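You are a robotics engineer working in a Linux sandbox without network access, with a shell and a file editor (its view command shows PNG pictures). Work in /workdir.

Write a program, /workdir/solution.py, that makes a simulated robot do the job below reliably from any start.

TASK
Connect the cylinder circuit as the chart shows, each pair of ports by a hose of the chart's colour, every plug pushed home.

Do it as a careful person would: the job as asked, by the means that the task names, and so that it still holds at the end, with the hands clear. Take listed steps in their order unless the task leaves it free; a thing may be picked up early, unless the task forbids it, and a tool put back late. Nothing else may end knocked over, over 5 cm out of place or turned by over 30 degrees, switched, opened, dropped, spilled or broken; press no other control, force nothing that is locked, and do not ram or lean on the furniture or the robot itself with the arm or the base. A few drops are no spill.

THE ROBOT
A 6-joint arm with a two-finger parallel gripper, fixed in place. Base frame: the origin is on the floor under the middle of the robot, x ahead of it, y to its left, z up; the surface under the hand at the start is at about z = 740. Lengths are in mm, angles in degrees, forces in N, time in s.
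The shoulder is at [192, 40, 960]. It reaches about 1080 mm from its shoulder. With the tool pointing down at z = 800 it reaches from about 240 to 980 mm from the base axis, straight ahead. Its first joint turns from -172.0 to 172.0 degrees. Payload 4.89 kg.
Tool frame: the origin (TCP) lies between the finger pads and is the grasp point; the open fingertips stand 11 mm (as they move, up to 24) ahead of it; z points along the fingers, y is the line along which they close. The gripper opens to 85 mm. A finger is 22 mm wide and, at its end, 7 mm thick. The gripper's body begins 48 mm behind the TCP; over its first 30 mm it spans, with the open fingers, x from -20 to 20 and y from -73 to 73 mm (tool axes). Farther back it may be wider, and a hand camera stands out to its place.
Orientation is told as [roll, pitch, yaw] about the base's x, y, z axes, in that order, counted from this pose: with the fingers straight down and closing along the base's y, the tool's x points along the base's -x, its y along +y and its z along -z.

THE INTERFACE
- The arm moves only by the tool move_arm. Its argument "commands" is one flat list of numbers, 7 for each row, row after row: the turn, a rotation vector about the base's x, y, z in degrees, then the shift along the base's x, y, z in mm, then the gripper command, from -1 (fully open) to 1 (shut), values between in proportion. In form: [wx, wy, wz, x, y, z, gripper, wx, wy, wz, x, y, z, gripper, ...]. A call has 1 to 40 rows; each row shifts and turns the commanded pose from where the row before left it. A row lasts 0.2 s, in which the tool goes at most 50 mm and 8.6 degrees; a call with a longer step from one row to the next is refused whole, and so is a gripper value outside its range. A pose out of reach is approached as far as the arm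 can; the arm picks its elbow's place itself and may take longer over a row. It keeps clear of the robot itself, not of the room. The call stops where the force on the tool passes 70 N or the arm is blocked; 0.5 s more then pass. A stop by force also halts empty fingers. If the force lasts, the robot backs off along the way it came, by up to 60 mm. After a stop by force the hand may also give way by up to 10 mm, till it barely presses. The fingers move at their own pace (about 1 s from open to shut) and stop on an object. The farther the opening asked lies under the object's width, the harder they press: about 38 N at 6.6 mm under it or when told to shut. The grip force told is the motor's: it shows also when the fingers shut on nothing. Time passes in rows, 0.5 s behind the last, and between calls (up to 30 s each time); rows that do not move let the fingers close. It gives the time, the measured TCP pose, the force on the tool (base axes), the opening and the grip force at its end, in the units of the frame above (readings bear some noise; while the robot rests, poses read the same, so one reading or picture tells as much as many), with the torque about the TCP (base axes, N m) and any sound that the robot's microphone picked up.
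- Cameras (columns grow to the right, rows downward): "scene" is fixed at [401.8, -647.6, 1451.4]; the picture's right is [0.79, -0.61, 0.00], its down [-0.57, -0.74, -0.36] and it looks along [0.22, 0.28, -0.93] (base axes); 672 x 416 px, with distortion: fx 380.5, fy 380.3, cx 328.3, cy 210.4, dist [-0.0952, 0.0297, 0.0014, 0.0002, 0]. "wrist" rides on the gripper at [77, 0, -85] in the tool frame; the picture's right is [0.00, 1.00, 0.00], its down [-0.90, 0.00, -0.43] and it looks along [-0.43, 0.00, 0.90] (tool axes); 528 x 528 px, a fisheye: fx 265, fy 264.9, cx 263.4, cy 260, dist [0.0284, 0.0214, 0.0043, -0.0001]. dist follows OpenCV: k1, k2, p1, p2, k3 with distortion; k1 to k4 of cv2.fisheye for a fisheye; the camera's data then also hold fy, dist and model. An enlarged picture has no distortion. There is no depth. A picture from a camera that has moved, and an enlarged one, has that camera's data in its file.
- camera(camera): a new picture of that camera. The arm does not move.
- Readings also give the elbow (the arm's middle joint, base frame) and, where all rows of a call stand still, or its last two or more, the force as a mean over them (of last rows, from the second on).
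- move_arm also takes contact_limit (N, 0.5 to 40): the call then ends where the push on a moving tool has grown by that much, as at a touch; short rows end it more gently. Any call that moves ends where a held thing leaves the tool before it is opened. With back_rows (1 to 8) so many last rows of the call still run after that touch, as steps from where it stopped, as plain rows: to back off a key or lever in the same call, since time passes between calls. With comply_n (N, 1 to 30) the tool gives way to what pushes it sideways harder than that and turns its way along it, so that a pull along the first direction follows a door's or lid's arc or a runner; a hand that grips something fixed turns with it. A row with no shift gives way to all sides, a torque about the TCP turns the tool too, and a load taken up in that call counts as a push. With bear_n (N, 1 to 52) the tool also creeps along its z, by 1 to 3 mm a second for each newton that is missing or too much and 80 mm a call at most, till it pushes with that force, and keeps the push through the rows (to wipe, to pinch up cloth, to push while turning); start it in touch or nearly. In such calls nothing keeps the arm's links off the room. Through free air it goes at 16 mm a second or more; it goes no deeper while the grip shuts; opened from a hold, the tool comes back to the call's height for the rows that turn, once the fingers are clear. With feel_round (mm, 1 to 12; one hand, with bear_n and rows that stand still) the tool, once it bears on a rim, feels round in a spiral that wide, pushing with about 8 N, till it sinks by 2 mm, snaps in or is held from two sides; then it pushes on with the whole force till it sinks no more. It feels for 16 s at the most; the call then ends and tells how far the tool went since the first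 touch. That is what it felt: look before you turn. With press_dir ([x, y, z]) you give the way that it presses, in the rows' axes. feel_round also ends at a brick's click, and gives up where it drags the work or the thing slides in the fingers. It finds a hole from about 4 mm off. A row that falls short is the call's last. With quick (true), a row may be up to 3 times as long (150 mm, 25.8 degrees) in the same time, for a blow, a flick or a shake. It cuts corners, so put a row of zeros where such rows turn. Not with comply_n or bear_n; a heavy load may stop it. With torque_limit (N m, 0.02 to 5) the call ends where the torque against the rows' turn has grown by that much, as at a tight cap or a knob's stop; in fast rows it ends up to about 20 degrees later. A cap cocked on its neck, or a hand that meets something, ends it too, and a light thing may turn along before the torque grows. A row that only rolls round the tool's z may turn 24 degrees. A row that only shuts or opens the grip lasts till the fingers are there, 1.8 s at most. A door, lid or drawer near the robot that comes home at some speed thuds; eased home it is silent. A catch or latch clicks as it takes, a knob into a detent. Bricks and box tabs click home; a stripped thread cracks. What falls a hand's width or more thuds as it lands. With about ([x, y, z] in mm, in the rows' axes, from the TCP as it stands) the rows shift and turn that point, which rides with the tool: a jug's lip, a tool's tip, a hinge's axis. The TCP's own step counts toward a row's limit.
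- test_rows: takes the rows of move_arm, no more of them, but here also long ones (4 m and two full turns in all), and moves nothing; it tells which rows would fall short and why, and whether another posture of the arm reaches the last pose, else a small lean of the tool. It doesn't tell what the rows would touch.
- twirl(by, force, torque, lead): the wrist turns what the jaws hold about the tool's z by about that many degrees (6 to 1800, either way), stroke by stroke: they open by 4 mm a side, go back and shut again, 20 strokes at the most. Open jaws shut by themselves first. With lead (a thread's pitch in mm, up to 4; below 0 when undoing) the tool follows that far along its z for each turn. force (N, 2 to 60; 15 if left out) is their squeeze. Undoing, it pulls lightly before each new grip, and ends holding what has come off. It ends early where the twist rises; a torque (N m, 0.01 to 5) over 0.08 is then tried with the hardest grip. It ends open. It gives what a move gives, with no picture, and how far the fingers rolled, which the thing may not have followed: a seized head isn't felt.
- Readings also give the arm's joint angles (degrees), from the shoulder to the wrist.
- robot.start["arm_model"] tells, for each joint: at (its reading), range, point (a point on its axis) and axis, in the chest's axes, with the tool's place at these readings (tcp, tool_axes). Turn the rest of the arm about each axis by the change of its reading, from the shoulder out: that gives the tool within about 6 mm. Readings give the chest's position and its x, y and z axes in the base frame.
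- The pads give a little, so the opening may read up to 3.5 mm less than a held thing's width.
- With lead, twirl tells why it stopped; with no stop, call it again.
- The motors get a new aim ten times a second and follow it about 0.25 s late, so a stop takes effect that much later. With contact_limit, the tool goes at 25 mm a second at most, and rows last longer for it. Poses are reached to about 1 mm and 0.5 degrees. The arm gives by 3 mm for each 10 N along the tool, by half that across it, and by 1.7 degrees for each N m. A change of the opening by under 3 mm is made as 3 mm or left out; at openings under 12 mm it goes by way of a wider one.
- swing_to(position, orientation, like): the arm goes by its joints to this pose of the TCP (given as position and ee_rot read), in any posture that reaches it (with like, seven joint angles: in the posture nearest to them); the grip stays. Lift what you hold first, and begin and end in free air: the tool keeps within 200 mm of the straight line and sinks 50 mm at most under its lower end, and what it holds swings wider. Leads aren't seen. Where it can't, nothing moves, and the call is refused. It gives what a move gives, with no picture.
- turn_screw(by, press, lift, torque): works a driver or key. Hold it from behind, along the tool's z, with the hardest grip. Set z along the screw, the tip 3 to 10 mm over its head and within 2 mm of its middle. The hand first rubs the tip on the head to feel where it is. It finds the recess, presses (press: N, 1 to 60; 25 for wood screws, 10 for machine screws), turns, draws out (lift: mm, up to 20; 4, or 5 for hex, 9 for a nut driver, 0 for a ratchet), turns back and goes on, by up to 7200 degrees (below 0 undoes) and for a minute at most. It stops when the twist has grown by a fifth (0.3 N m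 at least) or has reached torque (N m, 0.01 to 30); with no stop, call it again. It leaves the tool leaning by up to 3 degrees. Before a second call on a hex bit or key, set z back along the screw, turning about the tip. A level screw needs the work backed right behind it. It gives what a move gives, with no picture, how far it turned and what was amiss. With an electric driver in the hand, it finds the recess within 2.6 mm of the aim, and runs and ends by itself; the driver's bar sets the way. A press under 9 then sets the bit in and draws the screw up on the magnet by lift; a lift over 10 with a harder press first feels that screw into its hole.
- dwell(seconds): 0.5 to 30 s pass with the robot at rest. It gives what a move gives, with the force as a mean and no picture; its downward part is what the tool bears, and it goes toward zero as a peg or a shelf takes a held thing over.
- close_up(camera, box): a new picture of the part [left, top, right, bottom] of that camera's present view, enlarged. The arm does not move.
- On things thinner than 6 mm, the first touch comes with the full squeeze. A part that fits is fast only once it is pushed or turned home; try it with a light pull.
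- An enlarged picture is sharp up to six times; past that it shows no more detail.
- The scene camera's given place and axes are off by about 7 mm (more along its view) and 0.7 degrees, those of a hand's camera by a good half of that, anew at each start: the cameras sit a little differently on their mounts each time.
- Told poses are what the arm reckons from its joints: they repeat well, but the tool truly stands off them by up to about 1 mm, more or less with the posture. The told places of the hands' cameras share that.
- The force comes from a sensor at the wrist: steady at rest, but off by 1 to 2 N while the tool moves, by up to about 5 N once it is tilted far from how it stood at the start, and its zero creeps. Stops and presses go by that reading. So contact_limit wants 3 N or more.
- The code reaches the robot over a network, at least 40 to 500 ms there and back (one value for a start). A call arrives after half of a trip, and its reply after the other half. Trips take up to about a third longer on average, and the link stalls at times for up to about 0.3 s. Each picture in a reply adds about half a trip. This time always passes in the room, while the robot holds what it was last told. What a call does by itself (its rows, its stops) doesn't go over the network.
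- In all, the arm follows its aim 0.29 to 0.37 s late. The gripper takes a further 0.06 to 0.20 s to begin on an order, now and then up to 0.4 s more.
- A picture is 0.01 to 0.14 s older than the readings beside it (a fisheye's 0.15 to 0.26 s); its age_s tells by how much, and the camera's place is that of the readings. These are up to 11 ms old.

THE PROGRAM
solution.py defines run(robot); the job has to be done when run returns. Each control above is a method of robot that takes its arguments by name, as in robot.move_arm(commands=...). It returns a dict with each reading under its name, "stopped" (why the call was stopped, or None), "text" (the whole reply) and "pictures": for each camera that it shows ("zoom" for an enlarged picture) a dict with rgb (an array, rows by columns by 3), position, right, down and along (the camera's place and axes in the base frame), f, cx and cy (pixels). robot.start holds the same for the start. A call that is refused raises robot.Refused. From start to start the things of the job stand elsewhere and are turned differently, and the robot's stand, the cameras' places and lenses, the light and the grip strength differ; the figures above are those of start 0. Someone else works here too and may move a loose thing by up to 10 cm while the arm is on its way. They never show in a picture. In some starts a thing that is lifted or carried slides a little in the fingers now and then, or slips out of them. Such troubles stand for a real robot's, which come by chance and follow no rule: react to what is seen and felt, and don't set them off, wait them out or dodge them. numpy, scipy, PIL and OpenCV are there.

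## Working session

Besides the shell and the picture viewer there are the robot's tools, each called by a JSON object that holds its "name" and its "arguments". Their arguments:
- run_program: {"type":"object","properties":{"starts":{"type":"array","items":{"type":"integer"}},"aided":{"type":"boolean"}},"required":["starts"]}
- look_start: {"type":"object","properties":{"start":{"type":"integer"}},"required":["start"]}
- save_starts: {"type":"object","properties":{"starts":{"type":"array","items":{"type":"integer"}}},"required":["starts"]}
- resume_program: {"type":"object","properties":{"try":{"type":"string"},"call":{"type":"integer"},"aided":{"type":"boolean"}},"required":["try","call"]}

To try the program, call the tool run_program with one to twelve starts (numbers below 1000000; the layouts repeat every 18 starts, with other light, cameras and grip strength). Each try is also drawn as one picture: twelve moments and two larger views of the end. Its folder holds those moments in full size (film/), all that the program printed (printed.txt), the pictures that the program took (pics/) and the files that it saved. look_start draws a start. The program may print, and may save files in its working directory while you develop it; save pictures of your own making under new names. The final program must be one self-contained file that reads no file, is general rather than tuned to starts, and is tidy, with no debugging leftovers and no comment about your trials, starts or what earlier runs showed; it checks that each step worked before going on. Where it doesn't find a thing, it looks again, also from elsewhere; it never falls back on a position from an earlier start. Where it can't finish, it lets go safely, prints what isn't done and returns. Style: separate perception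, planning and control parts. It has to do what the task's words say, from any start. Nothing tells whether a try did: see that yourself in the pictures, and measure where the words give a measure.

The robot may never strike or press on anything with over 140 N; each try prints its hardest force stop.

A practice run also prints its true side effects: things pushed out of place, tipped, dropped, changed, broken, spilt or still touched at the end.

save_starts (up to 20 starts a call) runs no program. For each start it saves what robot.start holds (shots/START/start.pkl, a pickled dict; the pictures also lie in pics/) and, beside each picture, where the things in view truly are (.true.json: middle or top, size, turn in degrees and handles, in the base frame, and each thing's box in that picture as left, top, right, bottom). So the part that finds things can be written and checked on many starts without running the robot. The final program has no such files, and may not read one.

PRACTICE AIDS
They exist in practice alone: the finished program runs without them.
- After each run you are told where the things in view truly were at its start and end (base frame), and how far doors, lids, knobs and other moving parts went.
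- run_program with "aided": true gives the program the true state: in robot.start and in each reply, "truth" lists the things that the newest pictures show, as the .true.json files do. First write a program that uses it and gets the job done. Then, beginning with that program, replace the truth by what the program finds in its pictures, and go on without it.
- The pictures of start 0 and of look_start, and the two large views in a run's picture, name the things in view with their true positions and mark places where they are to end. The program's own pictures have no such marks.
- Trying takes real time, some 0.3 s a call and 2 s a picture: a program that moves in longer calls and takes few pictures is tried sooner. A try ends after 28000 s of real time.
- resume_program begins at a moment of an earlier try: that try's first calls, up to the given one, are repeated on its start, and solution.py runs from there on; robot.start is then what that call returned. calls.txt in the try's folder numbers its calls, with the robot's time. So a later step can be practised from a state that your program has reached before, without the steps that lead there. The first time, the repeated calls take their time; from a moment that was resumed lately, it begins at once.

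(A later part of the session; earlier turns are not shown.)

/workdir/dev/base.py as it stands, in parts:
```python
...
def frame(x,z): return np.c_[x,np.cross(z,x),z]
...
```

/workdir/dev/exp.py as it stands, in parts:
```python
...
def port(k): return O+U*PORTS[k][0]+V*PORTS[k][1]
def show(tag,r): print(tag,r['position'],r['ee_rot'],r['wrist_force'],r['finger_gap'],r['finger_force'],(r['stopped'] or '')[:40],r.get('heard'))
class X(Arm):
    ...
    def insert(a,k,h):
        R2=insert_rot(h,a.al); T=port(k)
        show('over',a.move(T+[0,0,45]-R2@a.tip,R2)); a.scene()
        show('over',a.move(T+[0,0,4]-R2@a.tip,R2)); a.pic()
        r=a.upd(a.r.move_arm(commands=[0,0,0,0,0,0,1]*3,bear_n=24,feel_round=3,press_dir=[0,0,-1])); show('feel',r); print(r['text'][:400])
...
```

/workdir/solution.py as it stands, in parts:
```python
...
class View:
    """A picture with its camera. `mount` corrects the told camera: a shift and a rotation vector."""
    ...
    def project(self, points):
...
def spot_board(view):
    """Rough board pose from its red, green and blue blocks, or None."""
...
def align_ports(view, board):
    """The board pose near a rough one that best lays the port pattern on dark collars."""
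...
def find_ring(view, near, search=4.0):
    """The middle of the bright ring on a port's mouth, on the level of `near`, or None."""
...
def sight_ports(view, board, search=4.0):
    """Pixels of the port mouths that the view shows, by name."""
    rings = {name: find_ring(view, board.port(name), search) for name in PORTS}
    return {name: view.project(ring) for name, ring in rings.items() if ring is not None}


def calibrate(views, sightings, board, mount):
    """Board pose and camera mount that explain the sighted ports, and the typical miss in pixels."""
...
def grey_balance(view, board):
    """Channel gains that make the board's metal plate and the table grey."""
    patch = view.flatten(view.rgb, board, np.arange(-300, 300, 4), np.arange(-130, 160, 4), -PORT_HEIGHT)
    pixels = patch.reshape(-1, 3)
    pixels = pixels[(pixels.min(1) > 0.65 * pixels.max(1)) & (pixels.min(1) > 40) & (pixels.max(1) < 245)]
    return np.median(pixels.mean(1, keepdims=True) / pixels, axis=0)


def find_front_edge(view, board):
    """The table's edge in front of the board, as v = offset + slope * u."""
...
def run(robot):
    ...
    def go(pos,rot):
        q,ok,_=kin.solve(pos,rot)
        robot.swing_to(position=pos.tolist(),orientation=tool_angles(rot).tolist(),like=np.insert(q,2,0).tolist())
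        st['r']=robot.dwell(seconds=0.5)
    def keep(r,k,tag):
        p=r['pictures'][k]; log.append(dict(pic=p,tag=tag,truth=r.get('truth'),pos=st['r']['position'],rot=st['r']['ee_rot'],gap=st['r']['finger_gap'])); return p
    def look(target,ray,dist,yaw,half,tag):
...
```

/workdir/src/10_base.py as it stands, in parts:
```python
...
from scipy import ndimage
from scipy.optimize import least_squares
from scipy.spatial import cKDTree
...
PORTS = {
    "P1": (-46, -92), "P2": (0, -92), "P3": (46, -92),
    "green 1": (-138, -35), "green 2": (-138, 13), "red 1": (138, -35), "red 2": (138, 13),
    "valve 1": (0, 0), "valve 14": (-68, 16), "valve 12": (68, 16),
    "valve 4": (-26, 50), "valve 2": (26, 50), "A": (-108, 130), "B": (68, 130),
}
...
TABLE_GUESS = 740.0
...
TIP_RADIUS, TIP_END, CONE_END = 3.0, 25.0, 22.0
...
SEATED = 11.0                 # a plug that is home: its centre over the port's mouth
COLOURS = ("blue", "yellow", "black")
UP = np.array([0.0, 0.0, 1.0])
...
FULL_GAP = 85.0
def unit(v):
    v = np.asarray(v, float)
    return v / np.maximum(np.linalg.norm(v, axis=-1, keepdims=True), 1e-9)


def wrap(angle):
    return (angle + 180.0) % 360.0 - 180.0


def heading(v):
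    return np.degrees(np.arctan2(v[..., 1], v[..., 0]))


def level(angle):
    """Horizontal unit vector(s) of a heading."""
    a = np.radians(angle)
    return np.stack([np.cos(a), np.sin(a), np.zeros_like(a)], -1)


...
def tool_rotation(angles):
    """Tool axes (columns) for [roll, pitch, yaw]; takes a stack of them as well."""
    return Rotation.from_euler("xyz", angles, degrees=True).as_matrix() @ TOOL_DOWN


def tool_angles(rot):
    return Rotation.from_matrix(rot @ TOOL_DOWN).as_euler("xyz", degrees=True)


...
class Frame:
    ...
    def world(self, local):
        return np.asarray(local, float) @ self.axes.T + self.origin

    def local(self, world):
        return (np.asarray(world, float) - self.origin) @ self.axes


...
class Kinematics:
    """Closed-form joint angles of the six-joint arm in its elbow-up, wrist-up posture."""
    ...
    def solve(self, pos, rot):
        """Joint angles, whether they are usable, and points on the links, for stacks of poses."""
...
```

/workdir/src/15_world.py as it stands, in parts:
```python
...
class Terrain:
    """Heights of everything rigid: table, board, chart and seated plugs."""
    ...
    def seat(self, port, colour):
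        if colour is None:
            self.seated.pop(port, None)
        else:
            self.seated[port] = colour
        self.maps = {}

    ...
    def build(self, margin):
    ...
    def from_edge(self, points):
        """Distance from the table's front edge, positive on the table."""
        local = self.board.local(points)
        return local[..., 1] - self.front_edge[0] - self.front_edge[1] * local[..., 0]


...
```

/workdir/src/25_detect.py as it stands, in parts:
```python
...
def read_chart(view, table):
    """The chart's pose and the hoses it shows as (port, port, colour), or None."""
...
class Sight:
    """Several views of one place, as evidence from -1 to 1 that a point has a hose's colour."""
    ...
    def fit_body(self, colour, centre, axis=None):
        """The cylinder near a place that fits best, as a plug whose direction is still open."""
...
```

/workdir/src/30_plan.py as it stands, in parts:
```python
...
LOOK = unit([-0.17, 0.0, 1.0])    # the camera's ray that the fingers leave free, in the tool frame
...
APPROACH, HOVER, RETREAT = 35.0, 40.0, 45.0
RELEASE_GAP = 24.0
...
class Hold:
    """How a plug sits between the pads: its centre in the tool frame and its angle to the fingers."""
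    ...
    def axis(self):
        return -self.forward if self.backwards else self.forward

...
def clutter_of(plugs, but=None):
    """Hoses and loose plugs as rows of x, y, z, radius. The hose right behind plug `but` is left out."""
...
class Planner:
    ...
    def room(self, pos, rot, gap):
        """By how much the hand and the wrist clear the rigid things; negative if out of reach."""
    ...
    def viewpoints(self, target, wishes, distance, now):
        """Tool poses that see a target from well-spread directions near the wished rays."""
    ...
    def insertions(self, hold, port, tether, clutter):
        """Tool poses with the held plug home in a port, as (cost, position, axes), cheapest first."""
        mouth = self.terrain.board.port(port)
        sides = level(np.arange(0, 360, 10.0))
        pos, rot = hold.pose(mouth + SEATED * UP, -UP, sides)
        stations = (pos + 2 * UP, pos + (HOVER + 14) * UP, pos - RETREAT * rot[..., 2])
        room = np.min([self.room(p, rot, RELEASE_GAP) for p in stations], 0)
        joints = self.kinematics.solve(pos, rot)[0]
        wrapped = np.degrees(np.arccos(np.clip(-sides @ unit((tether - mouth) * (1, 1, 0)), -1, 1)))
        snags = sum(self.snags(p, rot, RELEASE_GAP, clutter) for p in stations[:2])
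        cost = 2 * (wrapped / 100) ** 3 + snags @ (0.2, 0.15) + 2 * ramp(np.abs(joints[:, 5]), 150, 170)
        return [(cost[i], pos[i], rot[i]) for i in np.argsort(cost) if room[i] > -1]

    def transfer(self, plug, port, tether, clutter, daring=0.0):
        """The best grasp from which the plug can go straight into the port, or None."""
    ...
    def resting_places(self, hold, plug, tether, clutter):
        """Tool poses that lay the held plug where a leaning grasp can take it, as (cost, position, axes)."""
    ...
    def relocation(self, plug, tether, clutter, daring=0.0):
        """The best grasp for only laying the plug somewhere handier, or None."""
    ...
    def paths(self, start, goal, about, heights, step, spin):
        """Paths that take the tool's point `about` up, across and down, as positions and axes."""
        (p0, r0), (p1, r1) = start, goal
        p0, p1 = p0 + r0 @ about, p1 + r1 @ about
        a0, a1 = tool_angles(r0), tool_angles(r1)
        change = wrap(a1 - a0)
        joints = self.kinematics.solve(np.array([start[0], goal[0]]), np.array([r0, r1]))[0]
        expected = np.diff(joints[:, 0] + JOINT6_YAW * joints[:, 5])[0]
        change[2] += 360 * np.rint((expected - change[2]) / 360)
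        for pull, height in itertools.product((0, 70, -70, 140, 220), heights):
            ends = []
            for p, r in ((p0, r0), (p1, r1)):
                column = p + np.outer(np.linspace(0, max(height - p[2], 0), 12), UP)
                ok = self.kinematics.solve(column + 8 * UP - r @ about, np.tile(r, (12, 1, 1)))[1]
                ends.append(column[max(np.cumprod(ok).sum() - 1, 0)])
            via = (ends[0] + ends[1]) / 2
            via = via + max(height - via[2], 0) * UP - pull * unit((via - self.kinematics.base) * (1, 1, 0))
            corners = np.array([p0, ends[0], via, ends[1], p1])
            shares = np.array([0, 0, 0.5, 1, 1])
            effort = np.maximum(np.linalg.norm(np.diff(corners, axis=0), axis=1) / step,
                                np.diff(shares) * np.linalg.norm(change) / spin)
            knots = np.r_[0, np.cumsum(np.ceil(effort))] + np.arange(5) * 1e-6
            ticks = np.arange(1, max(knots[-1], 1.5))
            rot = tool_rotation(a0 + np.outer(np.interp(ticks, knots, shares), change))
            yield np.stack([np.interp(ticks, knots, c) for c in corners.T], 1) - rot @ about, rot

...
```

```bash
cd /workdir && sed -i 's/joints\[:, 0\] + JOINT6_YAW \* joints\[:, 5\]/joints[:, 0] - joints[:, 5]/' src/30_plan.py && cat > src/40_control.py <<'EOF'


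# =============================================================================
# Control
# =============================================================================

GIVE = 0.3                        # mm that the arm yields for each N of push
HOME_DEPTH = TIP_END - SEATED     # of the tip under the port's mouth


class Setback(Exception):
    """A step did not work out; the job looks again and goes on."""


class Arm:
    """The robot's motions, with its latest readings."""

    def __init__(self, robot):
        self.robot = robot
        self.grip = -1.0
        self.sounds = []
        self.note(robot.start)

    def note(self, reply):
        self.pos, self.rot = np.array(reply["position"], float), tool_rotation(reply["ee_rot"])
        self.force, self.gap = np.array(reply["wrist_force"], float), reply["finger_gap"]
        self.stopped = reply["stopped"]
        self.listen(reply)

    def listen(self, reply):
        if reply.get("heard"):
            self.sounds.append(str(reply["heard"]))

    def heard(self, sound, since):
        return any(sound in entry for entry in self.sounds[since:])

    @property
    def pose(self):
        return self.pos, self.rot

    def point(self, local):
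        return self.pos + self.rot @ local

    def send(self, steps, rest=0, **options):
        """Run rows of turn and shift, then `rest` still ones; gives whether all of them ran."""
        steps = np.vstack([np.reshape(steps, (-1, 6)), np.zeros((rest, 6))])
        rows = np.c_[steps, np.full(len(steps), self.grip)]
        for first in range(0, len(rows), 40):
            self.note(self.robot.move_arm(commands=rows[first:first + 40].round(3).ravel().tolist(), **options))
            if self.stopped:
                return False
        return True

    def follow(self, pos, rot, rest=1, **options):
        pos, rot = np.vstack([self.pos, pos]), np.concatenate([self.rot[None], rot])
        turns = Rotation.from_matrix(rot[1:] @ np.swapaxes(rot[:-1], 1, 2)).as_rotvec(degrees=True)
        steps = np.hstack([turns, np.diff(pos, axis=0)])
        parts = np.ceil(np.linalg.norm(steps.reshape(-1, 2, 3), axis=2) / (8.4, 49)).max(1).clip(1).astype(int)
        return self.send(np.repeat(steps / parts[:, None], parts, axis=0), rest, **options)

    def straight(self, pos, rot=None, step=15.0, **options):
        """Go in a line to a pose, at most `step` in a row."""
        turning = Rotation.from_matrix((self.rot if rot is None else rot) @ self.rot.T).as_rotvec(degrees=True)
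        count = int(max(np.linalg.norm(pos - self.pos) / step, np.linalg.norm(turning) / 5)) + 1
        return self.send(np.tile(np.r_[turning, pos - self.pos] / count, (count, 1)), **options)

    def shift(self, by, step=15.0, **options):
        return self.straight(self.pos + by, None, step, **options)

    def open(self, gap):
        grip = 1 - 2 * gap / FULL_GAP
        if grip != self.grip:
            self.grip = grip
            self.send([], rest=1)

    def swing(self, pos, rot, joints):
        self.note(self.robot.swing_to(position=pos.tolist(), orientation=tool_angles(rot).tolist(),
                                      like=np.insert(joints, 2, 0).tolist()))
        return not self.stopped

    def picture(self, camera, box=None):
        reply = self.robot.camera(camera=camera) if box is None else self.robot.close_up(camera=camera, box=box)
        self.listen(reply)
        return reply["pictures"][camera if box is None else "zoom"]


class Hands:
    """Planned motions: travel, pick up, carry, push home, let go."""

    def __init__(self, arm, planner):
        self.arm, self.planner = arm, planner
        self.hold = None

    def check(self, pos, rot, what):
        off = Rotation.from_matrix(rot @ self.arm.rot.T).magnitude()
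        if np.linalg.norm(pos - self.arm.pos) > 6 or np.degrees(off) > 4:
            raise Setback(f"the arm did not get {what}")

    def travel(self, pos, rot):
        """Bring the empty hand to a pose."""
        arm, planner = self.arm, self.planner
        path = planner.travel(arm.pose, (pos, rot), arm.gap)
        if path is None:
            safe = planner.terrain.board.table + 330
            arm.shift(max(safe - arm.pos[2], 0) * UP, 40)
            middle = planner.kinematics.base + 520 * unit((pos - planner.kinematics.base) * (1, 1, 0))
            middle[2] = safe + 50
            upright = tool_rotation([0, 0, heading(middle - planner.kinematics.base)])
            arm.swing(middle, upright, planner.kinematics.solve(middle, upright)[0])
            path = planner.travel(arm.pose, (pos, rot), arm.gap)
        if path is not None:
            arm.follow(*path, rest=2)
        self.check(pos, rot, "there")

    def take(self, grasp):
        """From above a plug: go down, shut the fingers and lift."""
        arm = self.arm
        side = grasp.rot @ grasp.hold.side
        arm.straight(grasp.pos + 9 * side, grasp.rot, 9)
        if not arm.straight(grasp.pos, grasp.rot, 1.5, contact_limit=4):
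            short = (arm.pos - grasp.pos) @ side
            if short > 3:
                raise Setback("something is in the fingers' way")
            arm.shift(0.8 * side)
        arm.open(0)
        self.hold = Hold(grasp.hold.centre + (grasp.pos - arm.pos) @ arm.rot * (1, 0, 1),
                         grasp.hold.lean, grasp.hold.backwards)
        if not 11.5 < arm.gap < 15.6:
            self.hold = None
            raise Setback("the fingers did not shut on the plug alone")
        arm.straight(grasp.above, grasp.rot, 9, rest=2)
        self.check_held()

    def check_held(self):
        if self.arm.gap < 11.5:
            self.hold = None
            raise Setback("the plug slipped out")

    def carry(self, options, tether, clutter):
        """Take the held plug to the first of the poses that it can get to."""
        for pos, rot in options[:8]:
            path = self.planner.carry(self.arm.pose, (pos, rot), self.hold, tether, clutter)
            if path is not None:
                if not self.arm.follow(*path, rest=2):
                    self.arm.send([], rest=4)
                self.check_held()
                self.check(pos, rot, "there with the plug")
                return pos, rot
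        raise Setback("there is no way to carry the plug")

    def push_home(self, mouth, rot):
        """Feel the held plug's tip into a port and push until it snaps in."""
        arm, tip, since = self.arm, self.hold.tip, len(self.arm.sounds)
        side, across = rot @ self.hold.side, rot[:, 1]
        for ahead, aside in ((0, 0), (1.8, 0), (-1.8, 0), (0, 1.5), (0, -1.5), (3.4, 0), (-3.4, 0)):
            aim = mouth + ahead * side + aside * across - rot @ tip
            arm.straight(aim + 3 * UP, rot, 8, rest=1)
            self.check_held()
            free = arm.force[2]
            arm.straight(aim - 5.5 * UP, rot, 1.0, contact_limit=5)
            if mouth[2] - arm.point(tip)[2] > 3.6:
                break
            arm.shift(5 * UP)
        else:
            raise Setback("the tip does not find the port")
        arm.shift((mouth[2] - HOME_DEPTH - 1.5 - arm.point(tip)[2]) * UP, 1.5, contact_limit=24)
        for _ in range(6):
            if arm.heard("snap", since) or arm.force[2] - free > 27:
                break
            arm.shift(-1.6 * UP, rest=1)
        arm.shift(GIVE * max(arm.force[2] - free - 3, 0) * UP)
        if not arm.heard("snap", since):
            arm.shift(25 * UP, 4)
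            raise Setback("the plug did not snap in")

    def let_go(self):
        """Open, and draw the fingers off along their own line and upwards."""
        arm = self.arm
        arm.open(max(RELEASE_GAP, arm.gap))
        self.hold = None
        for way in (-arm.rot[:, 2], unit(UP - arm.rot[:, 2]), UP):
            line = arm.pos + np.outer(np.linspace(0.3, 1, 4) * RETREAT, way)
            if way is UP or self.planner.room(line, np.tile(arm.rot, (4, 1, 1)), arm.gap).min() > -1:
                return arm.shift(RETREAT * way, 9)
EOF
cat > src/45_eyes.py <<'EOF'


class Eyes:
    """Takes the hand camera to where it is needed and finds things with it."""

    def __init__(self, hands):
        self.hands, self.arm, self.planner = hands, hands.arm, hands.planner
        self.lens, self.lens_pose = View(self.arm.robot.start["pictures"]["wrist"]), self.arm.pose
        self.mount, self.balance = np.zeros(6), None

    @property
    def terrain(self):
        return self.planner.terrain

    def snap(self, target, radius=None):
        """A picture from where the hand is: all the camera sees, or a close-up round a target."""
        arm, box = self.arm, None
        if radius is not None:
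            seen = self.lens_pose[0] + self.lens_pose[1] @ ((target - arm.pos) @ arm.rot)
            half = int(max(self.lens.focal[0] * radius / np.linalg.norm(seen - self.lens.origin), 44))
            half = min(half, 150)
            x, y = np.clip(self.lens.project(seen), half, (self.lens.width - half, self.lens.height - half))
            box = [int(x) - half, int(y) - half, int(x) + half, int(y) + half]
        return View(arm.picture("wrist", box), self.mount, self.balance, target, (arm.pos, arm.rot, arm.gap))

    def views(self, target, radius, wishes, distance):
        """Pictures of a place from about the wished directions."""
        views = []
        for pose in self.planner.viewpoints(target, wishes, distance, self.arm.pose):
            try:
                self.hands.travel(*pose)
            except Setback:
                continue
            views.append(self.snap(target, radius))
        return views

    def slants(self, tilt, bearings):
        """Rays tilted from straight down, by their headings in the board's frame."""
        return [level(self.terrain.board.yaw + b) * np.tan(np.radians(tilt)) - UP for b in bearings]

    def find_board(self):
        """Locate the board, and calibrate the camera's mount on its ports."""
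        board = self.rough_board()
        self.planner.terrain = Terrain(board, (-200, 0))
        views = self.views(board.world((0, -20, 0)), None, [-UP], 380)
        board = align_ports(views[0], spot_board(views[0]) or board)
        self.planner.terrain = Terrain(board, find_front_edge(views[0], board))
        views = self.views(board.world((0, 10, 0)), 150, [-UP] + self.slants(38, (180, 0, 90)), 300)
        seen = [sight_ports(view, align_ports(view, board)) for view in views]
        for _ in range(2):
            board, self.mount, miss = calibrate(views, seen, board, self.mount)
            seen = [sight_ports(view, board, 2.0) for view in views]
        if miss > 0.6 or sum(map(len, seen)) < 12:
            raise Setback("the board's ports are not found")
        self.terrain.board, self.terrain.maps = board, {}
        self.balance = grey_balance(views[0], board)

    def rough_board(self):
        arm, kinematics = self.arm, self.planner.kinematics
        for camera in ("scene", "wrist"):
            board = spot_board(View(arm.picture(camera)))
            if board is not None:
                return board
        for bearing in (-40, 0, -80, 40, 80):
            pos = kinematics.base * (1, 1, 0) + 560 * level(bearing) + (TABLE_GUESS + 400) * UP
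            rot = tool_rotation([0, 0, bearing])
            arm.swing(pos, rot, kinematics.solve(pos, rot)[0])
            board = spot_board(View(arm.picture("wrist"))) or spot_board(View(arm.picture("scene")))
            if board is not None:
                return board
        raise Setback("the board is not found")

    def find_chart(self):
        """The hoses that the chart shows, once two pictures agree on them."""
        board, readings = self.terrain.board, []
        for u, bearing in ((0, 90), (0, 70), (0, 110), (-120, 90), (120, 90), (0, 90)):
            for view in self.views(board.world((u, 270, 60)), 205, self.slants(44, [bearing]), 420):
                reading = read_chart(view, board.table)
                if reading is not None:
                    self.terrain.chart, self.terrain.maps = reading[0], {}
                    if reading[1] in readings:
                        return reading[1]
                    readings.append(reading[1])
        if not readings:
            raise Setback("the chart is not found")
        return max(readings, key=len)

    def survey(self, target, radius, colours=COLOURS, turned=0):
        views = self.views(target, radius, self.slants(24, np.array([90, 210, 330]) + turned), 200 + radius)
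        return Sight(views, self.terrain).survey(colours) if len(views) > 1 else []

    def inspect(self, plug):
        """Fit a plug anew in close-ups from above and from both sides; gives those views."""
        across = np.cross(UP, unit(plug.axis * (1, 1, 0) + (1e-3, 0, 0)))
        views = self.views(plug.centre, 50, [across - UP, -UP, -across - UP], 300)
        self.refit(plug, views)
        return views

    def refit(self, plug, views):
        fitted = Sight(views, self.terrain).fit_body(plug.colour, plug.centre, plug.axis) if views else None
        if fitted is None or fitted.score < 0.4:
            raise Setback("the plug is not where it was")
        plug.centre, plug.axis, plug.score = fitted.centre, fitted.axis, fitted.score
EOF
cat > src/50_job.py <<'EOF'


# =============================================================================
# The job
# =============================================================================

class Job:
    def __init__(self, robot):
        self.arm = Arm(robot)
        self.planner = Planner(Kinematics(robot.start), None)
        self.hands = Hands(self.arm, self.planner)
        self.eyes = Eyes(self.hands)
        self.links, self.stock = [], {}

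    @property
    def terrain(self):
        return self.planner.terrain

    def prepare(self):
        self.arm.open(RELEASE_GAP)
        self.eyes.find_board()
        self.links = working_order(self.eyes.find_chart())
        self.take_stock()

    def take_stock(self):
        board, plugs = self.terrain.board, []
        for u in (-290, 290):
            plugs += self.eyes.survey(board.world((u, 30, -45)), 235)
        hoses = [p for i, p in enumerate(plugs) if p.partner in plugs[i + 1:] and not (p.port or p.partner.port)]
        self.stock = assign_hoses(board, self.links, hoses)

    def first_plug(self, link, attempt):
        board, (port, _, colour) = self.terrain.board, link
        target = self.stock[link]
        plugs = self.eyes.survey(target, 190, turned=40 * attempt)
        ends = [p for p in plugs if p.colour == colour and p.partner and not (p.port or p.partner.port)]
        if not ends:
            raise Setback(f"no {colour} hose is found")
        plug = min(ends, key=lambda p: np.linalg.norm(p.hose.mean(0) - target))
        self.stock[link] = plug.hose.mean(0)
        return plugs, sorted((plug, plug.partner), key=lambda p: self.terrain.from_edge(p.centre))

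    def second_plug(self, link, seated, attempt):
        colour, mouth = link[2], self.terrain.board.port(seated)
        target = (mouth + self.loose_end) / 2
        plugs = self.eyes.survey(target, 200, turned=40 * attempt)
        ends = [p for p in plugs if p.colour == colour and not p.port and np.linalg.norm(p.centre - mouth) < 350]
        ends = [p for p in ends if p.partner and p.partner.port == seated] or [p for p in ends if not p.partner]
        if not ends:
            raise Setback(f"the other end of the {colour} hose is not found")
        return plugs, ends[:1]

    def connect(self, link):
        for attempt in range(8):
            done = [port for port in link[:2] if port in self.terrain.seated]
            if len(done) == 2:
                return
            try:
                if done:
                    plugs, ends = self.second_plug(link, done[0], attempt)
                else:
                    plugs, ends = self.first_plug(link, attempt)
                self.fit(plugs, ends, next(port for port in link[:2] if port not in done), done)
            except Setback as setback:
                self.recover(setback)

    def recover(self, setback):
        self.hands.let_go()

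    def fit(self, plugs, ends, port, done):
        planner, hands, eyes = self.planner, self.hands, self.eyes
        everything = clutter_of(plugs)

        def tether(plug):
            return self.terrain.board.port(done[0]) + 33 * UP if done else plug.partner.centre

        plug = next((p for p in ends if planner.transfer(p, port, tether(p), clutter_of(plugs, p))), ends[0])
        self.loose_end = plug.centre if done else plug.partner.centre
        views = eyes.inspect(plug)
        clutter = clutter_of(plugs, plug)
        direct = planner.transfer(plug, port, tether(plug), clutter)
        grasp = direct or planner.relocation(plug, tether(plug), clutter)
        if grasp is None:
            raise Setback("the plug cannot be gripped")
        self.arm.open(grasp.gap)
        hands.travel(grasp.above, grasp.rot)
        before = plug.centre
        eyes.refit(plug, views + [eyes.snap(plug.centre, 35)])
        grasp.pos = grasp.pos + plug.centre - before
        hands.take(grasp)
        eyes.snap(self.arm.point(hands.hold.centre), 27)
        clutter = clutter_of([p for p in plugs if p not in (plug, plug.partner)])
        if direct:
            options = planner.insertions(hands.hold, port, tether(plug), clutter)
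            _, rot = hands.carry([(pos + (HOVER + 14) * UP, rot) for _, pos, rot in options], tether(plug), clutter)
            mouth = self.terrain.board.port(port)
            eyes.snap(self.arm.point(hands.hold.centre), 27)
            ring = find_ring(eyes.snap(mouth, 25), mouth)
            hands.push_home(mouth if ring is None else ring, rot)
            self.terrain.seat(port, plug.colour)
        else:
            options = planner.resting_places(hands.hold, plug, tether(plug), clutter)
            pos, rot = hands.carry([(pos + APPROACH * UP, rot) for _, pos, rot in options], tether(plug), clutter)
            self.arm.straight(pos - APPROACH * UP, rot, 4, contact_limit=4)
        hands.let_go()

    def run(self):
        self.prepare()
        for link in self.links:
            self.connect(link)
        self.eyes.survey(self.terrain.board.origin, 200)


def working_order(links):
    """Inner hoses first, and of each hose the port nearer a side of the board first."""
    def outward(port):
        u, v = PORTS[port]
        return abs(u) + 0.1 * v

    links = [(*sorted(link[:2], key=outward, reverse=True), link[2]) for link in links]
    return sorted(links, key=lambda link: (abs(PORTS[link[0]][0]) > 40, -PORTS[link[0]][1] - PORTS[link[1]][1]))


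def assign_hoses(board, links, hoses):
    """For each link, the middle of the hose that suits it; all in all they lie nearest to their ports."""
    if not hoses or not links:
        return {}
    middles = [plug.hose.mean(0) for plug in hoses]
    cost = np.array([[np.sum((middle - board.port(link[0])) ** 2) + 1e7 * (plug.colour != link[2])
                      for plug, middle in zip(hoses, middles)] for link in links])
    return {links[i]: middles[j] for i, j in zip(*linear_sum_assignment(cost)) if cost[i, j] < 1e7}


def run(robot):
    Job(robot).run()
EOF
sed -i 's/from scipy.optimize import least_squares/from scipy.optimize import least_squares, linear_sum_assignment/' src/10_base.py
cat > dev/build.py <<'EOF'
#!/usr/bin/env python3
# build.py [debug] [extra files]: src/*.py -> solution.py
import glob,sys
text=''.join(open(f).read() for f in sorted(glob.glob('/workdir/src/*.py')))
for a in sys.argv[1:]:
    text+='\n\n'+open('/workdir/dev/debug.py' if a=='debug' else a).read()
compile(text,'solution.py','exec')
open('/workdir/solution.py','w').write(text); print(len(text.splitlines()),'lines')
EOF
cat > dev/debug.py <<'EOF'
# ---- development logger ----
import pickle, time, traceback, functools
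np.set_printoptions(precision=1, suppress=True, linewidth=200)
class D: calls=0; pics=0; t=0; job=None; truth=None; rec=[]; cpu=time.process_time()
def log(*a):
    with open('log.txt','a') as f: print('%4d %4.0f'%(D.calls,D.t),*a,file=f)
def loc(p):
    return D.job.terrain.board.local(p).round(1)
def pl(p):
    b=D.job.terrain.board
    return '%s%s h%d e%d s%.2f%s'%(p.colour[:3],loc(p.centre),wrap(heading(p.axis)-b.yaw),np.degrees(np.arcsin(p.axis[2])),p.score,'' if not p.partner else ' L%.2f%s'%(p.link,'>'+p.partner.port if p.partner.port else ''))
def tr(c):
    t=[x for x in (D.truth or []) if 'plug' in x['name'] and np.linalg.norm(np.array(x['centre'])-c)<12]
    if not t: return ''
    x=min(t,key=lambda x:np.linalg.norm(np.array(x['centre'])-c))
    return 'TRUE-est %s yaw %s tilt %s'%((np.array(x['centre'])-c)@D.job.terrain.board.axes,x.get('yaw'),x.get('tilt'))
class Spy:
    def __init__(s,r): s.r=r; s.start=r.start; s.Refused=r.Refused
    def __getattr__(s,n):
        def f(**k):
            D.calls+=1; r=getattr(s.r,n)(**k); D.t=r.get('t',D.t)
            if r.get('truth'): D.truth=r['truth']
            if r.get('heard'): log('   HEARD',r['heard'])
            if r.get('stopped') and 'changed by as much' not in r['stopped']: log('   STOP',n,r['stopped'][:200])
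            if getattr(D,'trace',0) and 'position' in r:
                h=D.job.hands.hold
                log('     ',loc(D.job.arm.pos*0+r['position']+(tool_rotation(r['ee_rot'])@h.tip if h else 0))-D.ref,np.array(r['wrist_force'])@D.job.terrain.board.axes,r['finger_gap'],'stop' if r['stopped'] else '')
            return r
        return f
def hook(cls,name,after=None,before=None):
    f=getattr(cls,name)
    @functools.wraps(f)
    def g(self,*a,**k):
        if before: before(self,*a,**k)
        r=f(self,*a,**k)
        if after: after(self,r,*a,**k)
        return r
    setattr(cls,name,g)
def keep(tag,**k):
    D.rec.append(dict(tag=tag,call=D.calls,**k))
def vd(v):
    p=dict(v.picture); p['rgb']=cv2.imencode('.png',np.asarray(p['rgb'],np.uint8))[1]
    return dict(pic=p,target=v.target,hand=v.hand)
def _snap(e,v,target,radius=None):
    T=e.terrain
    keep('view',view=vd(v),radius=radius,mount=e.mount,balance=e.balance,terrain=(T.board.origin,T.board.yaw,T.front_edge,None if T.chart is None else (T.chart.origin,T.chart.yaw),dict(T.seated)),
         hold=None if e.hands.hold is None else dict(e.hands.hold.__dict__),truth=D.truth)
hook(Eyes,'snap',_snap)
hook(Eyes,'find_board',lambda e,r:log('board',e.terrain.board,e.mount.round(2),e.terrain.front_edge))
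hook(Eyes,'find_chart',lambda e,r:log('chart',len(r),loc(e.terrain.chart.origin)))
def _sur(e,r,target,*a,**k):
    log('survey',loc(target),'|'.join(pl(p) for p in r if not p.port)); keep('survey',plugs=[(p.colour,p.centre,p.axis,p.score,p.port,p.hose,None if p.partner is None else r.index(p.partner)) for p in r])
hook(Eyes,'survey',_sur)
hook(Eyes,'refit',lambda e,r,p,v:log('  fit',len(v),pl(p),tr(p.at(1.5))))
hook(Job,'connect',before=lambda j,l:log('=====',l))
hook(Job,'recover',before=lambda j,s:log('SETBACK',s))
def _take(h,g):
    log('  take lean %d back %d gap %d cost %.1f'%(g.hold.lean,g.hold.backwards,g.gap,g.cost),'rpy',tool_angles(g.rot),'q',h.planner.kinematics.solve(g.pos,g.rot)[0])
hook(Hands,'take',lambda h,r,g:log('  held',h.arm.gap,h.hold.centre-g.hold.centre),_take)
def _push(h,m,rot):
    b=D.job.terrain.board; n=min(PORTS,key=lambda n:np.linalg.norm(b.port(n)-m)); s=rot@h.hold.side
    log('  push',n,'h',int(wrap(heading(s)-b.yaw)),'ring-model (side,y)',np.array([(m-b.port(n))@s,(m-b.port(n))@rot[:,1]]),tr(h.arm.point(h.hold.centre+1.5*h.hold.axis))); D.trace=1; D.ref=loc(m)
hook(Hands,'push_home',before=_push)
hook(Hands,'let_go',before=lambda h:setattr(D,'trace',0))
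def run(robot):
    D.job=job=Job(Spy(robot))
    try: job.run()
    except BaseException:
        log(traceback.format_exc()); print(traceback.format_exc()[-600:])
    finally:
        log('END cpu %.0f'%(time.process_time()-D.cpu)); pickle.dump(D.rec,open('rec.pkl','wb'))
EOF
cat > /tmp/t.py <<'EOF'
exec(open('/workdir/dev/lib.py').read())
np.set_printoptions(precision=1, suppress=True, linewidth=200)
for s in (0,12,7):
    L,b,m=survey(s); bal=grey_balance(View(L[1]['pic'],m),b)
    st=pickle.load(open(f'/workdir/shots/{s}/start.pkl','rb'))
    ch=[read_chart(View(l['pic'],m,bal,b.world((0,270,60))),b.table) for l in L if l['tag']=='chart'][0]
    print(working_order(ch[1]), find_front_edge(View(L[0]['pic'],m),b))
    T=Terrain(b,(-195,0),ch[0]); P=Planner(Kinematics(st),T)
    now=(np.array(st['position']),tool_rotation(st['ee_rot']))
    for side in (-1,1):
        t=time.time(); vp=P.viewpoints(b.world((side*290,30,-45)),[level(b.yaw+a)*.45-UP for a in (90,210,330)],435,now)
        print('views',[(b.local(p).round().tolist(),((r@LOOK)@b.axes).round(2).tolist(),P.travel(now,(p,r),24) is not None) for p,r in vp],'%.1fs'%(time.time()-t))
        V=[]
        for l in L:
            if l['tag']=='side%d'%side:
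                v=View(l['pic'],m,bal); v.hand=(np.array(l['pos']),tool_rotation(l['rot']),l['gap']); v.target=b.world((side*290,10,-45)); V.append(v)
        pl=Sight(V,T).survey()
        for p in pl:
            if not p.partner: continue
            port={'blue':'green 1' if side<0 else 'red 1','yellow':'green 2' if side<0 else 'red 2','black':'A' if side<0 else 'B'}[p.colour]
            t=time.time(); c=clutter_of(pl,p); g=P.transfer(p,port,p.partner.centre,c); k='direct'
            if g is None: g=P.relocation(p,p.partner.centre,c); k='reloc'
            print(p.colour,b.local(p.centre),k,None if g is None else (round(g.cost,1),g.hold.lean,g.hold.backwards,g.gap,tool_angles(g.rot),P.travel(now,(g.above,g.rot),g.gap) is not None),'%.1fs'%(time.time()-t))
EOF
python3 /tmp/t.py
```

```text
[('valve 1', 'P2', 'blue'), ('A', 'valve 4', 'black'), ('B', 'valve 2', 'black'), ('green 2', 'valve 14', 'yellow'), ('red 2', 'valve 12', 'yellow'), ('green 1', 'P1', 'blue'), ('red 1', 'P3', 'blue')] [-196.    0.]
views [([-321.0, -55.0, 287.0], [-0.03, 0.37, -0.93], True), ([-185.0, 122.0, 269.0], [-0.36, -0.1, -0.93], True), ([-390.0, 26.0, 284.0], [0.34, -0.16, -0.93], True)] 0.3s
blue [-302.8 -133.9  -41.6] direct (np.float64(0.2), 40, False, 27, array([ 0. , 52.1, 26.5]), True) 0.3s
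blue [-289.   -92.4  -41.5] direct (np.float64(0.2), 40, False, 27, array([ 0. , 49.6, 26. ]), True) 0.2s
blue [-308.8   42.6  -41.3] direct (np.float64(3.2), 45, False, 27, array([-9.7, 53.2, 32.3]), True) 0.1s
blue [-299.5   85.4  -41.2] direct (np.float64(3.7), 50, False, 27, array([-8.7, 48.1, 32.7]), True) 0.1s
yellow [-249.7  -52.6  -40.6] direct (np.float64(0.4), 40, False, 27, array([ 0.1, 59.5, 44.7]), True) 0.2s
yellow [-249.7   -9.   -40.7] direct (np.float64(0.3), 40, False, 27, array([ 0.1, 58.3, 43.4]), True) 0.2s
views [([259.0, -55.0, 287.0], [-0.03, 0.37, -0.93], True), ([336.0, 119.0, 284.0], [-0.31, -0.21, -0.93], True), ([163.0, 142.0, 254.0], [0.34, -0.16, -0.93], True)] 0.0s
blue [ 263.4 -126.8  -40.9] direct (np.float64(0.2), 40, False, 27, array([  -0.1,   57.2, -138. ]), True) 0.2s
blue [264.4 -82.9 -41. ] direct (np.float64(0.2), 40, False, 27, array([  -0.1,   43.8, -136.2]), True) 0.3s
yellow [286.4 -35.5 -40.3] direct (np.float64(3.2), 40, False, 27, array([  -0.1,   55.1, -109.8]), True) 0.2s
yellow [276.4   1.3 -40.9] direct (np.float64(1.2), 40, False, 27, array([  -0. ,   41.5, -144. ]), True) 0.2s
black [244.9  96.4 -42.1] direct (np.float64(0.2), 40, False, 27, array([  -0. ,   50. , -159.6]), True) 0.2s
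black [269.6 132.5 -42. ] direct (np.float64(0.2), 40, False, 27, array([  -0. ,   50.8, -159.2]), True) 0.2s
[('valve 1', 'P2', 'blue'), ('A', 'valve 4', 'black'), ('B', 'valve 2', 'black'), ('green 2', 'valve 14', 'yellow'), ('red 2', 'valve 12', 'yellow'), ('green 1', 'P1', 'blue'), ('red 1', 'P3', 'blue')] [-194.    0.]
views [([-294.0, -41.0, 291.0], [-0.03, 0.37, -0.93], True), ([-112.0, 78.0, 246.0], [-0.36, -0.1, -0.93], True), ([-291.0, 7.0, 213.0], [0.17, -0.08, -0.98], True)] 0.3s
blue [-222.2 -149.1  -40.7] direct (np.float64(0.2), 40, False, 27, array([ 0.1, 48.6, 55.8]), True) 0.2s
blue [-231.3 -106.4  -40.7] direct (np.float64(0.2), 40, False, 27, array([ 0.1, 46.1, 55.8]), True) 0.2s
blue [-292.1   39.2  -40.7] direct (np.float64(1.7), 50, False, 27, array([-7.5, 25.9, 47.6]), True) 0.1s
blue [-295.6   82.8  -40.6] reloc (np.float64(0.7), 90, False, 27, array([-7. ,  6. , 47.6]), True) 0.5s
yellow [-257.   -44.5  -40.4] direct (np.float64(0.2), 40, False, 27, array([ 0.1, 60.8, 61.4]), True) 0.1s
yellow [-269.3   -2.6  -40.4] direct (np.float64(0.2), 40, False, 27, array([ 0.1, 40.9, 62.3]), True) 0.2s
black [-227.7  138.7  -41.5] direct (np.float64(2.2), 50, False, 27, array([-14.7,  23.4,  60.3]), True) 0.1s
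black [-242.1  180.   -41.4] direct (np.float64(5.2), 45, False, 27, array([-12.4,  32. ,  79.1]), True) 0.1s
views [([317.0, -41.0, 290.0], [-0.03, 0.37, -0.93], True), ([453.0, 18.0, 258.0], [-0.36, -0.1, -0.93], True), ([231.0, 69.0, 291.0], [0.34, -0.16, -0.93], True)] 0.0s
blue [ 299.6 -138.8  -40.9] direct (np.float64(0.2), 40, False, 27, array([  -0.1,   45.6, -102.3]), True) 0.2s
blue [ 276.2 -101.7  -40.7] direct (np.float64(0.2), 40, False, 27, array([  -0.1,   44.1, -102.4]), True) 0.2s
yellow [247.    4.3 -40.2] direct (np.float64(0.2), 40, False, 27, array([  -0.1,   58.6, -120.8]), True) 0.2s
yellow [236.7  46.8 -39.8] direct (np.float64(0.2), 40, False, 27, array([  -0.1,   39.5, -124.6]), True) 0.2s
black [313.1 110.2 -42.2] direct (np.float64(1.2), 50, False, 27, array([  -0.1,   38.5, -128. ]), True) 0.1s
black [318.2  66.6 -41.6] direct (np.float64(2.2), 40, False, 27, array([  -0.1,   52.8, -128.8]), True) 0.1s
[('valve 1', 'P2', 'blue'), ('A', 'valve 4', 'black'), ('B', 'valve 2', 'black'), ('green 2', 'valve 14', 'yellow'), ('red 2', 'valve 12', 'yellow'), ('green 1', 'P1', 'blue'), ('red 1', 'P3', 'blue')] [-192.    0.]
views [([-321.0, -55.0, 287.0], [-0.03, 0.37, -0.93], True), ([-185.0, 122.0, 269.0], [-0.36, -0.1, -0.93], True), ([-390.0, 26.0, 284.0], [0.34, -0.16, -0.93], True)] 0.3s
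blue [-277.5 -129.8  -40.9] direct (np.float64(0.2), 40, False, 27, array([ 0. , 46.6, 31.4]), True) 0.3s
blue [-267.4  -87.4  -40.8] direct (np.float64(0.2), 40, False, 27, array([ 0. , 51.7, 31.3]), True) 0.2s
blue [-273.9   39.8  -40.8] direct (np.float64(0.2), 40, False, 27, array([ 0.1, 57.2, 45.2]), True) 0.2s
blue [-274.8   83.5  -40.7] direct (np.float64(0.2), 40, False, 27, array([ 0.1, 53.3, 45.8]), True) 0.2s
yellow [-261.9  -44.7  -40.4] direct (np.float64(0.2), 40, False, 27, array([ 0.1, 55.5, 30.7]), True) 0.2s
yellow [-251.4   -2.3  -40.3] direct (np.float64(0.4), 40, False, 27, array([ 0.1, 57.7, 29.8]), True) 0.2s
views [([344.0, -55.0, 284.0], [-0.03, 0.37, -0.93], True), ([451.0, 83.0, 254.0], [-0.31, -0.21, -0.93], True), ([194.0, 142.0, 265.0], [0.34, -0.16, -0.93], True)] 0.0s
blue [ 255.1 -119.   -41.4] direct (np.float64(0.2), 40, False, 27, array([  -0.1,   47.2, -110.8]), True) 0.2s
blue [236.5 -78.9 -41.3] direct (np.float64(0.2), 40, False, 27, array([  -0.1,   46.6, -108.9]), True) 0.2s
yellow [284.  -18.5 -40.8] direct (np.float64(0.2), 40, False, 27, array([  0. ,  48.5, 146.1]), True) 0.2s
yellow [341.7   7.2 -41.4] direct (np.float64(0.2), 40, False, 27, array([  0.1,  45.6, 133. ]), True) 0.2s
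black [227.2 137.7 -42.9] direct (np.float64(0.2), 40, False, 27, array([  -0.1,   47.7, -102.2]), True) 0.1s
black [203.7 174.8 -42.9] reloc (np.float64(0.2), 70, False, 27, array([  -0.1,   19.8, -101. ]), True) 0.6s
```

```bash
cd /workdir && python3 dev/build.py debug
```

```text
1513 lines
```

{"name": "run_program", "arguments": {"starts": [0], "aided": true}}

```text
start 0: the program ran to its end; ended at 620 s after 345 calls; force stops 0; side effects: none; picture: runs/008_start0/film.png
truly, at the start (base frame, mm): blue hose middle [753.0, 5.0, 743.0]; blue hose plug middle [657.0, -19.0, 747.0], turned -60.0 degrees; blue hose plug middle [676.0, -58.0, 747.0], turned 116.0 degrees; yellow hose middle [761.0, -62.0, 743.0]; yellow hose plug middle [677.0, -115.0, 747.0], turned -44.0 degrees; yellow hose plug middle [708.0, -146.0, 747.0], turned 134.0 degrees; blue hose middle [879.0, -106.0, 743.0]; blue hose plug middle [786.0, -140.0, 747.0], turned -53.0 degrees; blue hose plug middle [810.0, -177.0, 747.0], turned 122.0 degrees; black hose middle [946.0, -250.0, 743.0]; black hose plug middle [847.0, -264.0, 747.0], turned -67.0 degrees; black hose plug middle [863.0, -305.0, 747.0], turned 110.0 degrees; blue hose middle [210.0, -504.0, 743.0]; blue hose plug middle [265.0, -422.0, 747.0], turned 127.0 degrees; blue hose plug middle [295.0, -454.0, 747.0], turned 133.0 degrees; yellow hose middle [274.0, -587.0, 746.0]
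truly, at the end (base frame, mm): blue hose middle [753.0, 5.0, 743.0]; blue hose plug middle [657.0, -19.0, 747.0], turned -60.0 degrees; blue hose plug middle [676.0, -58.0, 747.0], turned 116.0 degrees; yellow hose middle [761.0, -62.0, 743.0]; yellow hose plug middle [677.0, -115.0, 747.0], turned -44.0 degrees; yellow hose plug middle [708.0, -146.0, 747.0], turned 134.0 degrees; blue hose middle [578.0, -285.0, 810.0]; blue hose plug middle [539.0, -327.0, 799.0], turned -142.0 degrees; blue hose plug middle [488.0, -293.0, 780.0], turned -116.0 degrees; black hose middle [946.0, -250.0, 743.0]; black hose plug middle [847.0, -264.0, 747.0], turned -67.0 degrees; black hose plug middle [863.0, -305.0, 747.0], turned 110.0 degrees; blue hose middle [454.0, -387.0, 790.0]; blue hose plug middle [337.0, -406.0, 756.0], turned -20.0 degrees; blue hose plug middle [449.0, -264.0, 787.0], turned -110.0 degrees; yellow hose middle [274.0, -587.0, 746.0]
Traceback (most recent call last):
  File "solution.py", line 1509, in run
    try: job.run()
         ~~~~~~~^^
  File "solution.py", line 1415, in run
    self.connect(link)
    ~~~~~~~~~~~~^^^^^^
  File "solution.py", line 1477, in g
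    r=f(self,*a,**k)
  File "solution.py", line 1367, in connect
    plugs, ends = self.first_plug(link, attempt)
                  ~~~~~~~~~~~~~~~^^^^^^^^^^^^^^^
  File "solution.py", line 1339, in first_plug
    target = self.stock[link]
             ~~~~~~~~~~^^^^^^
KeyError: ('A', 'valve 4', 'black')
```

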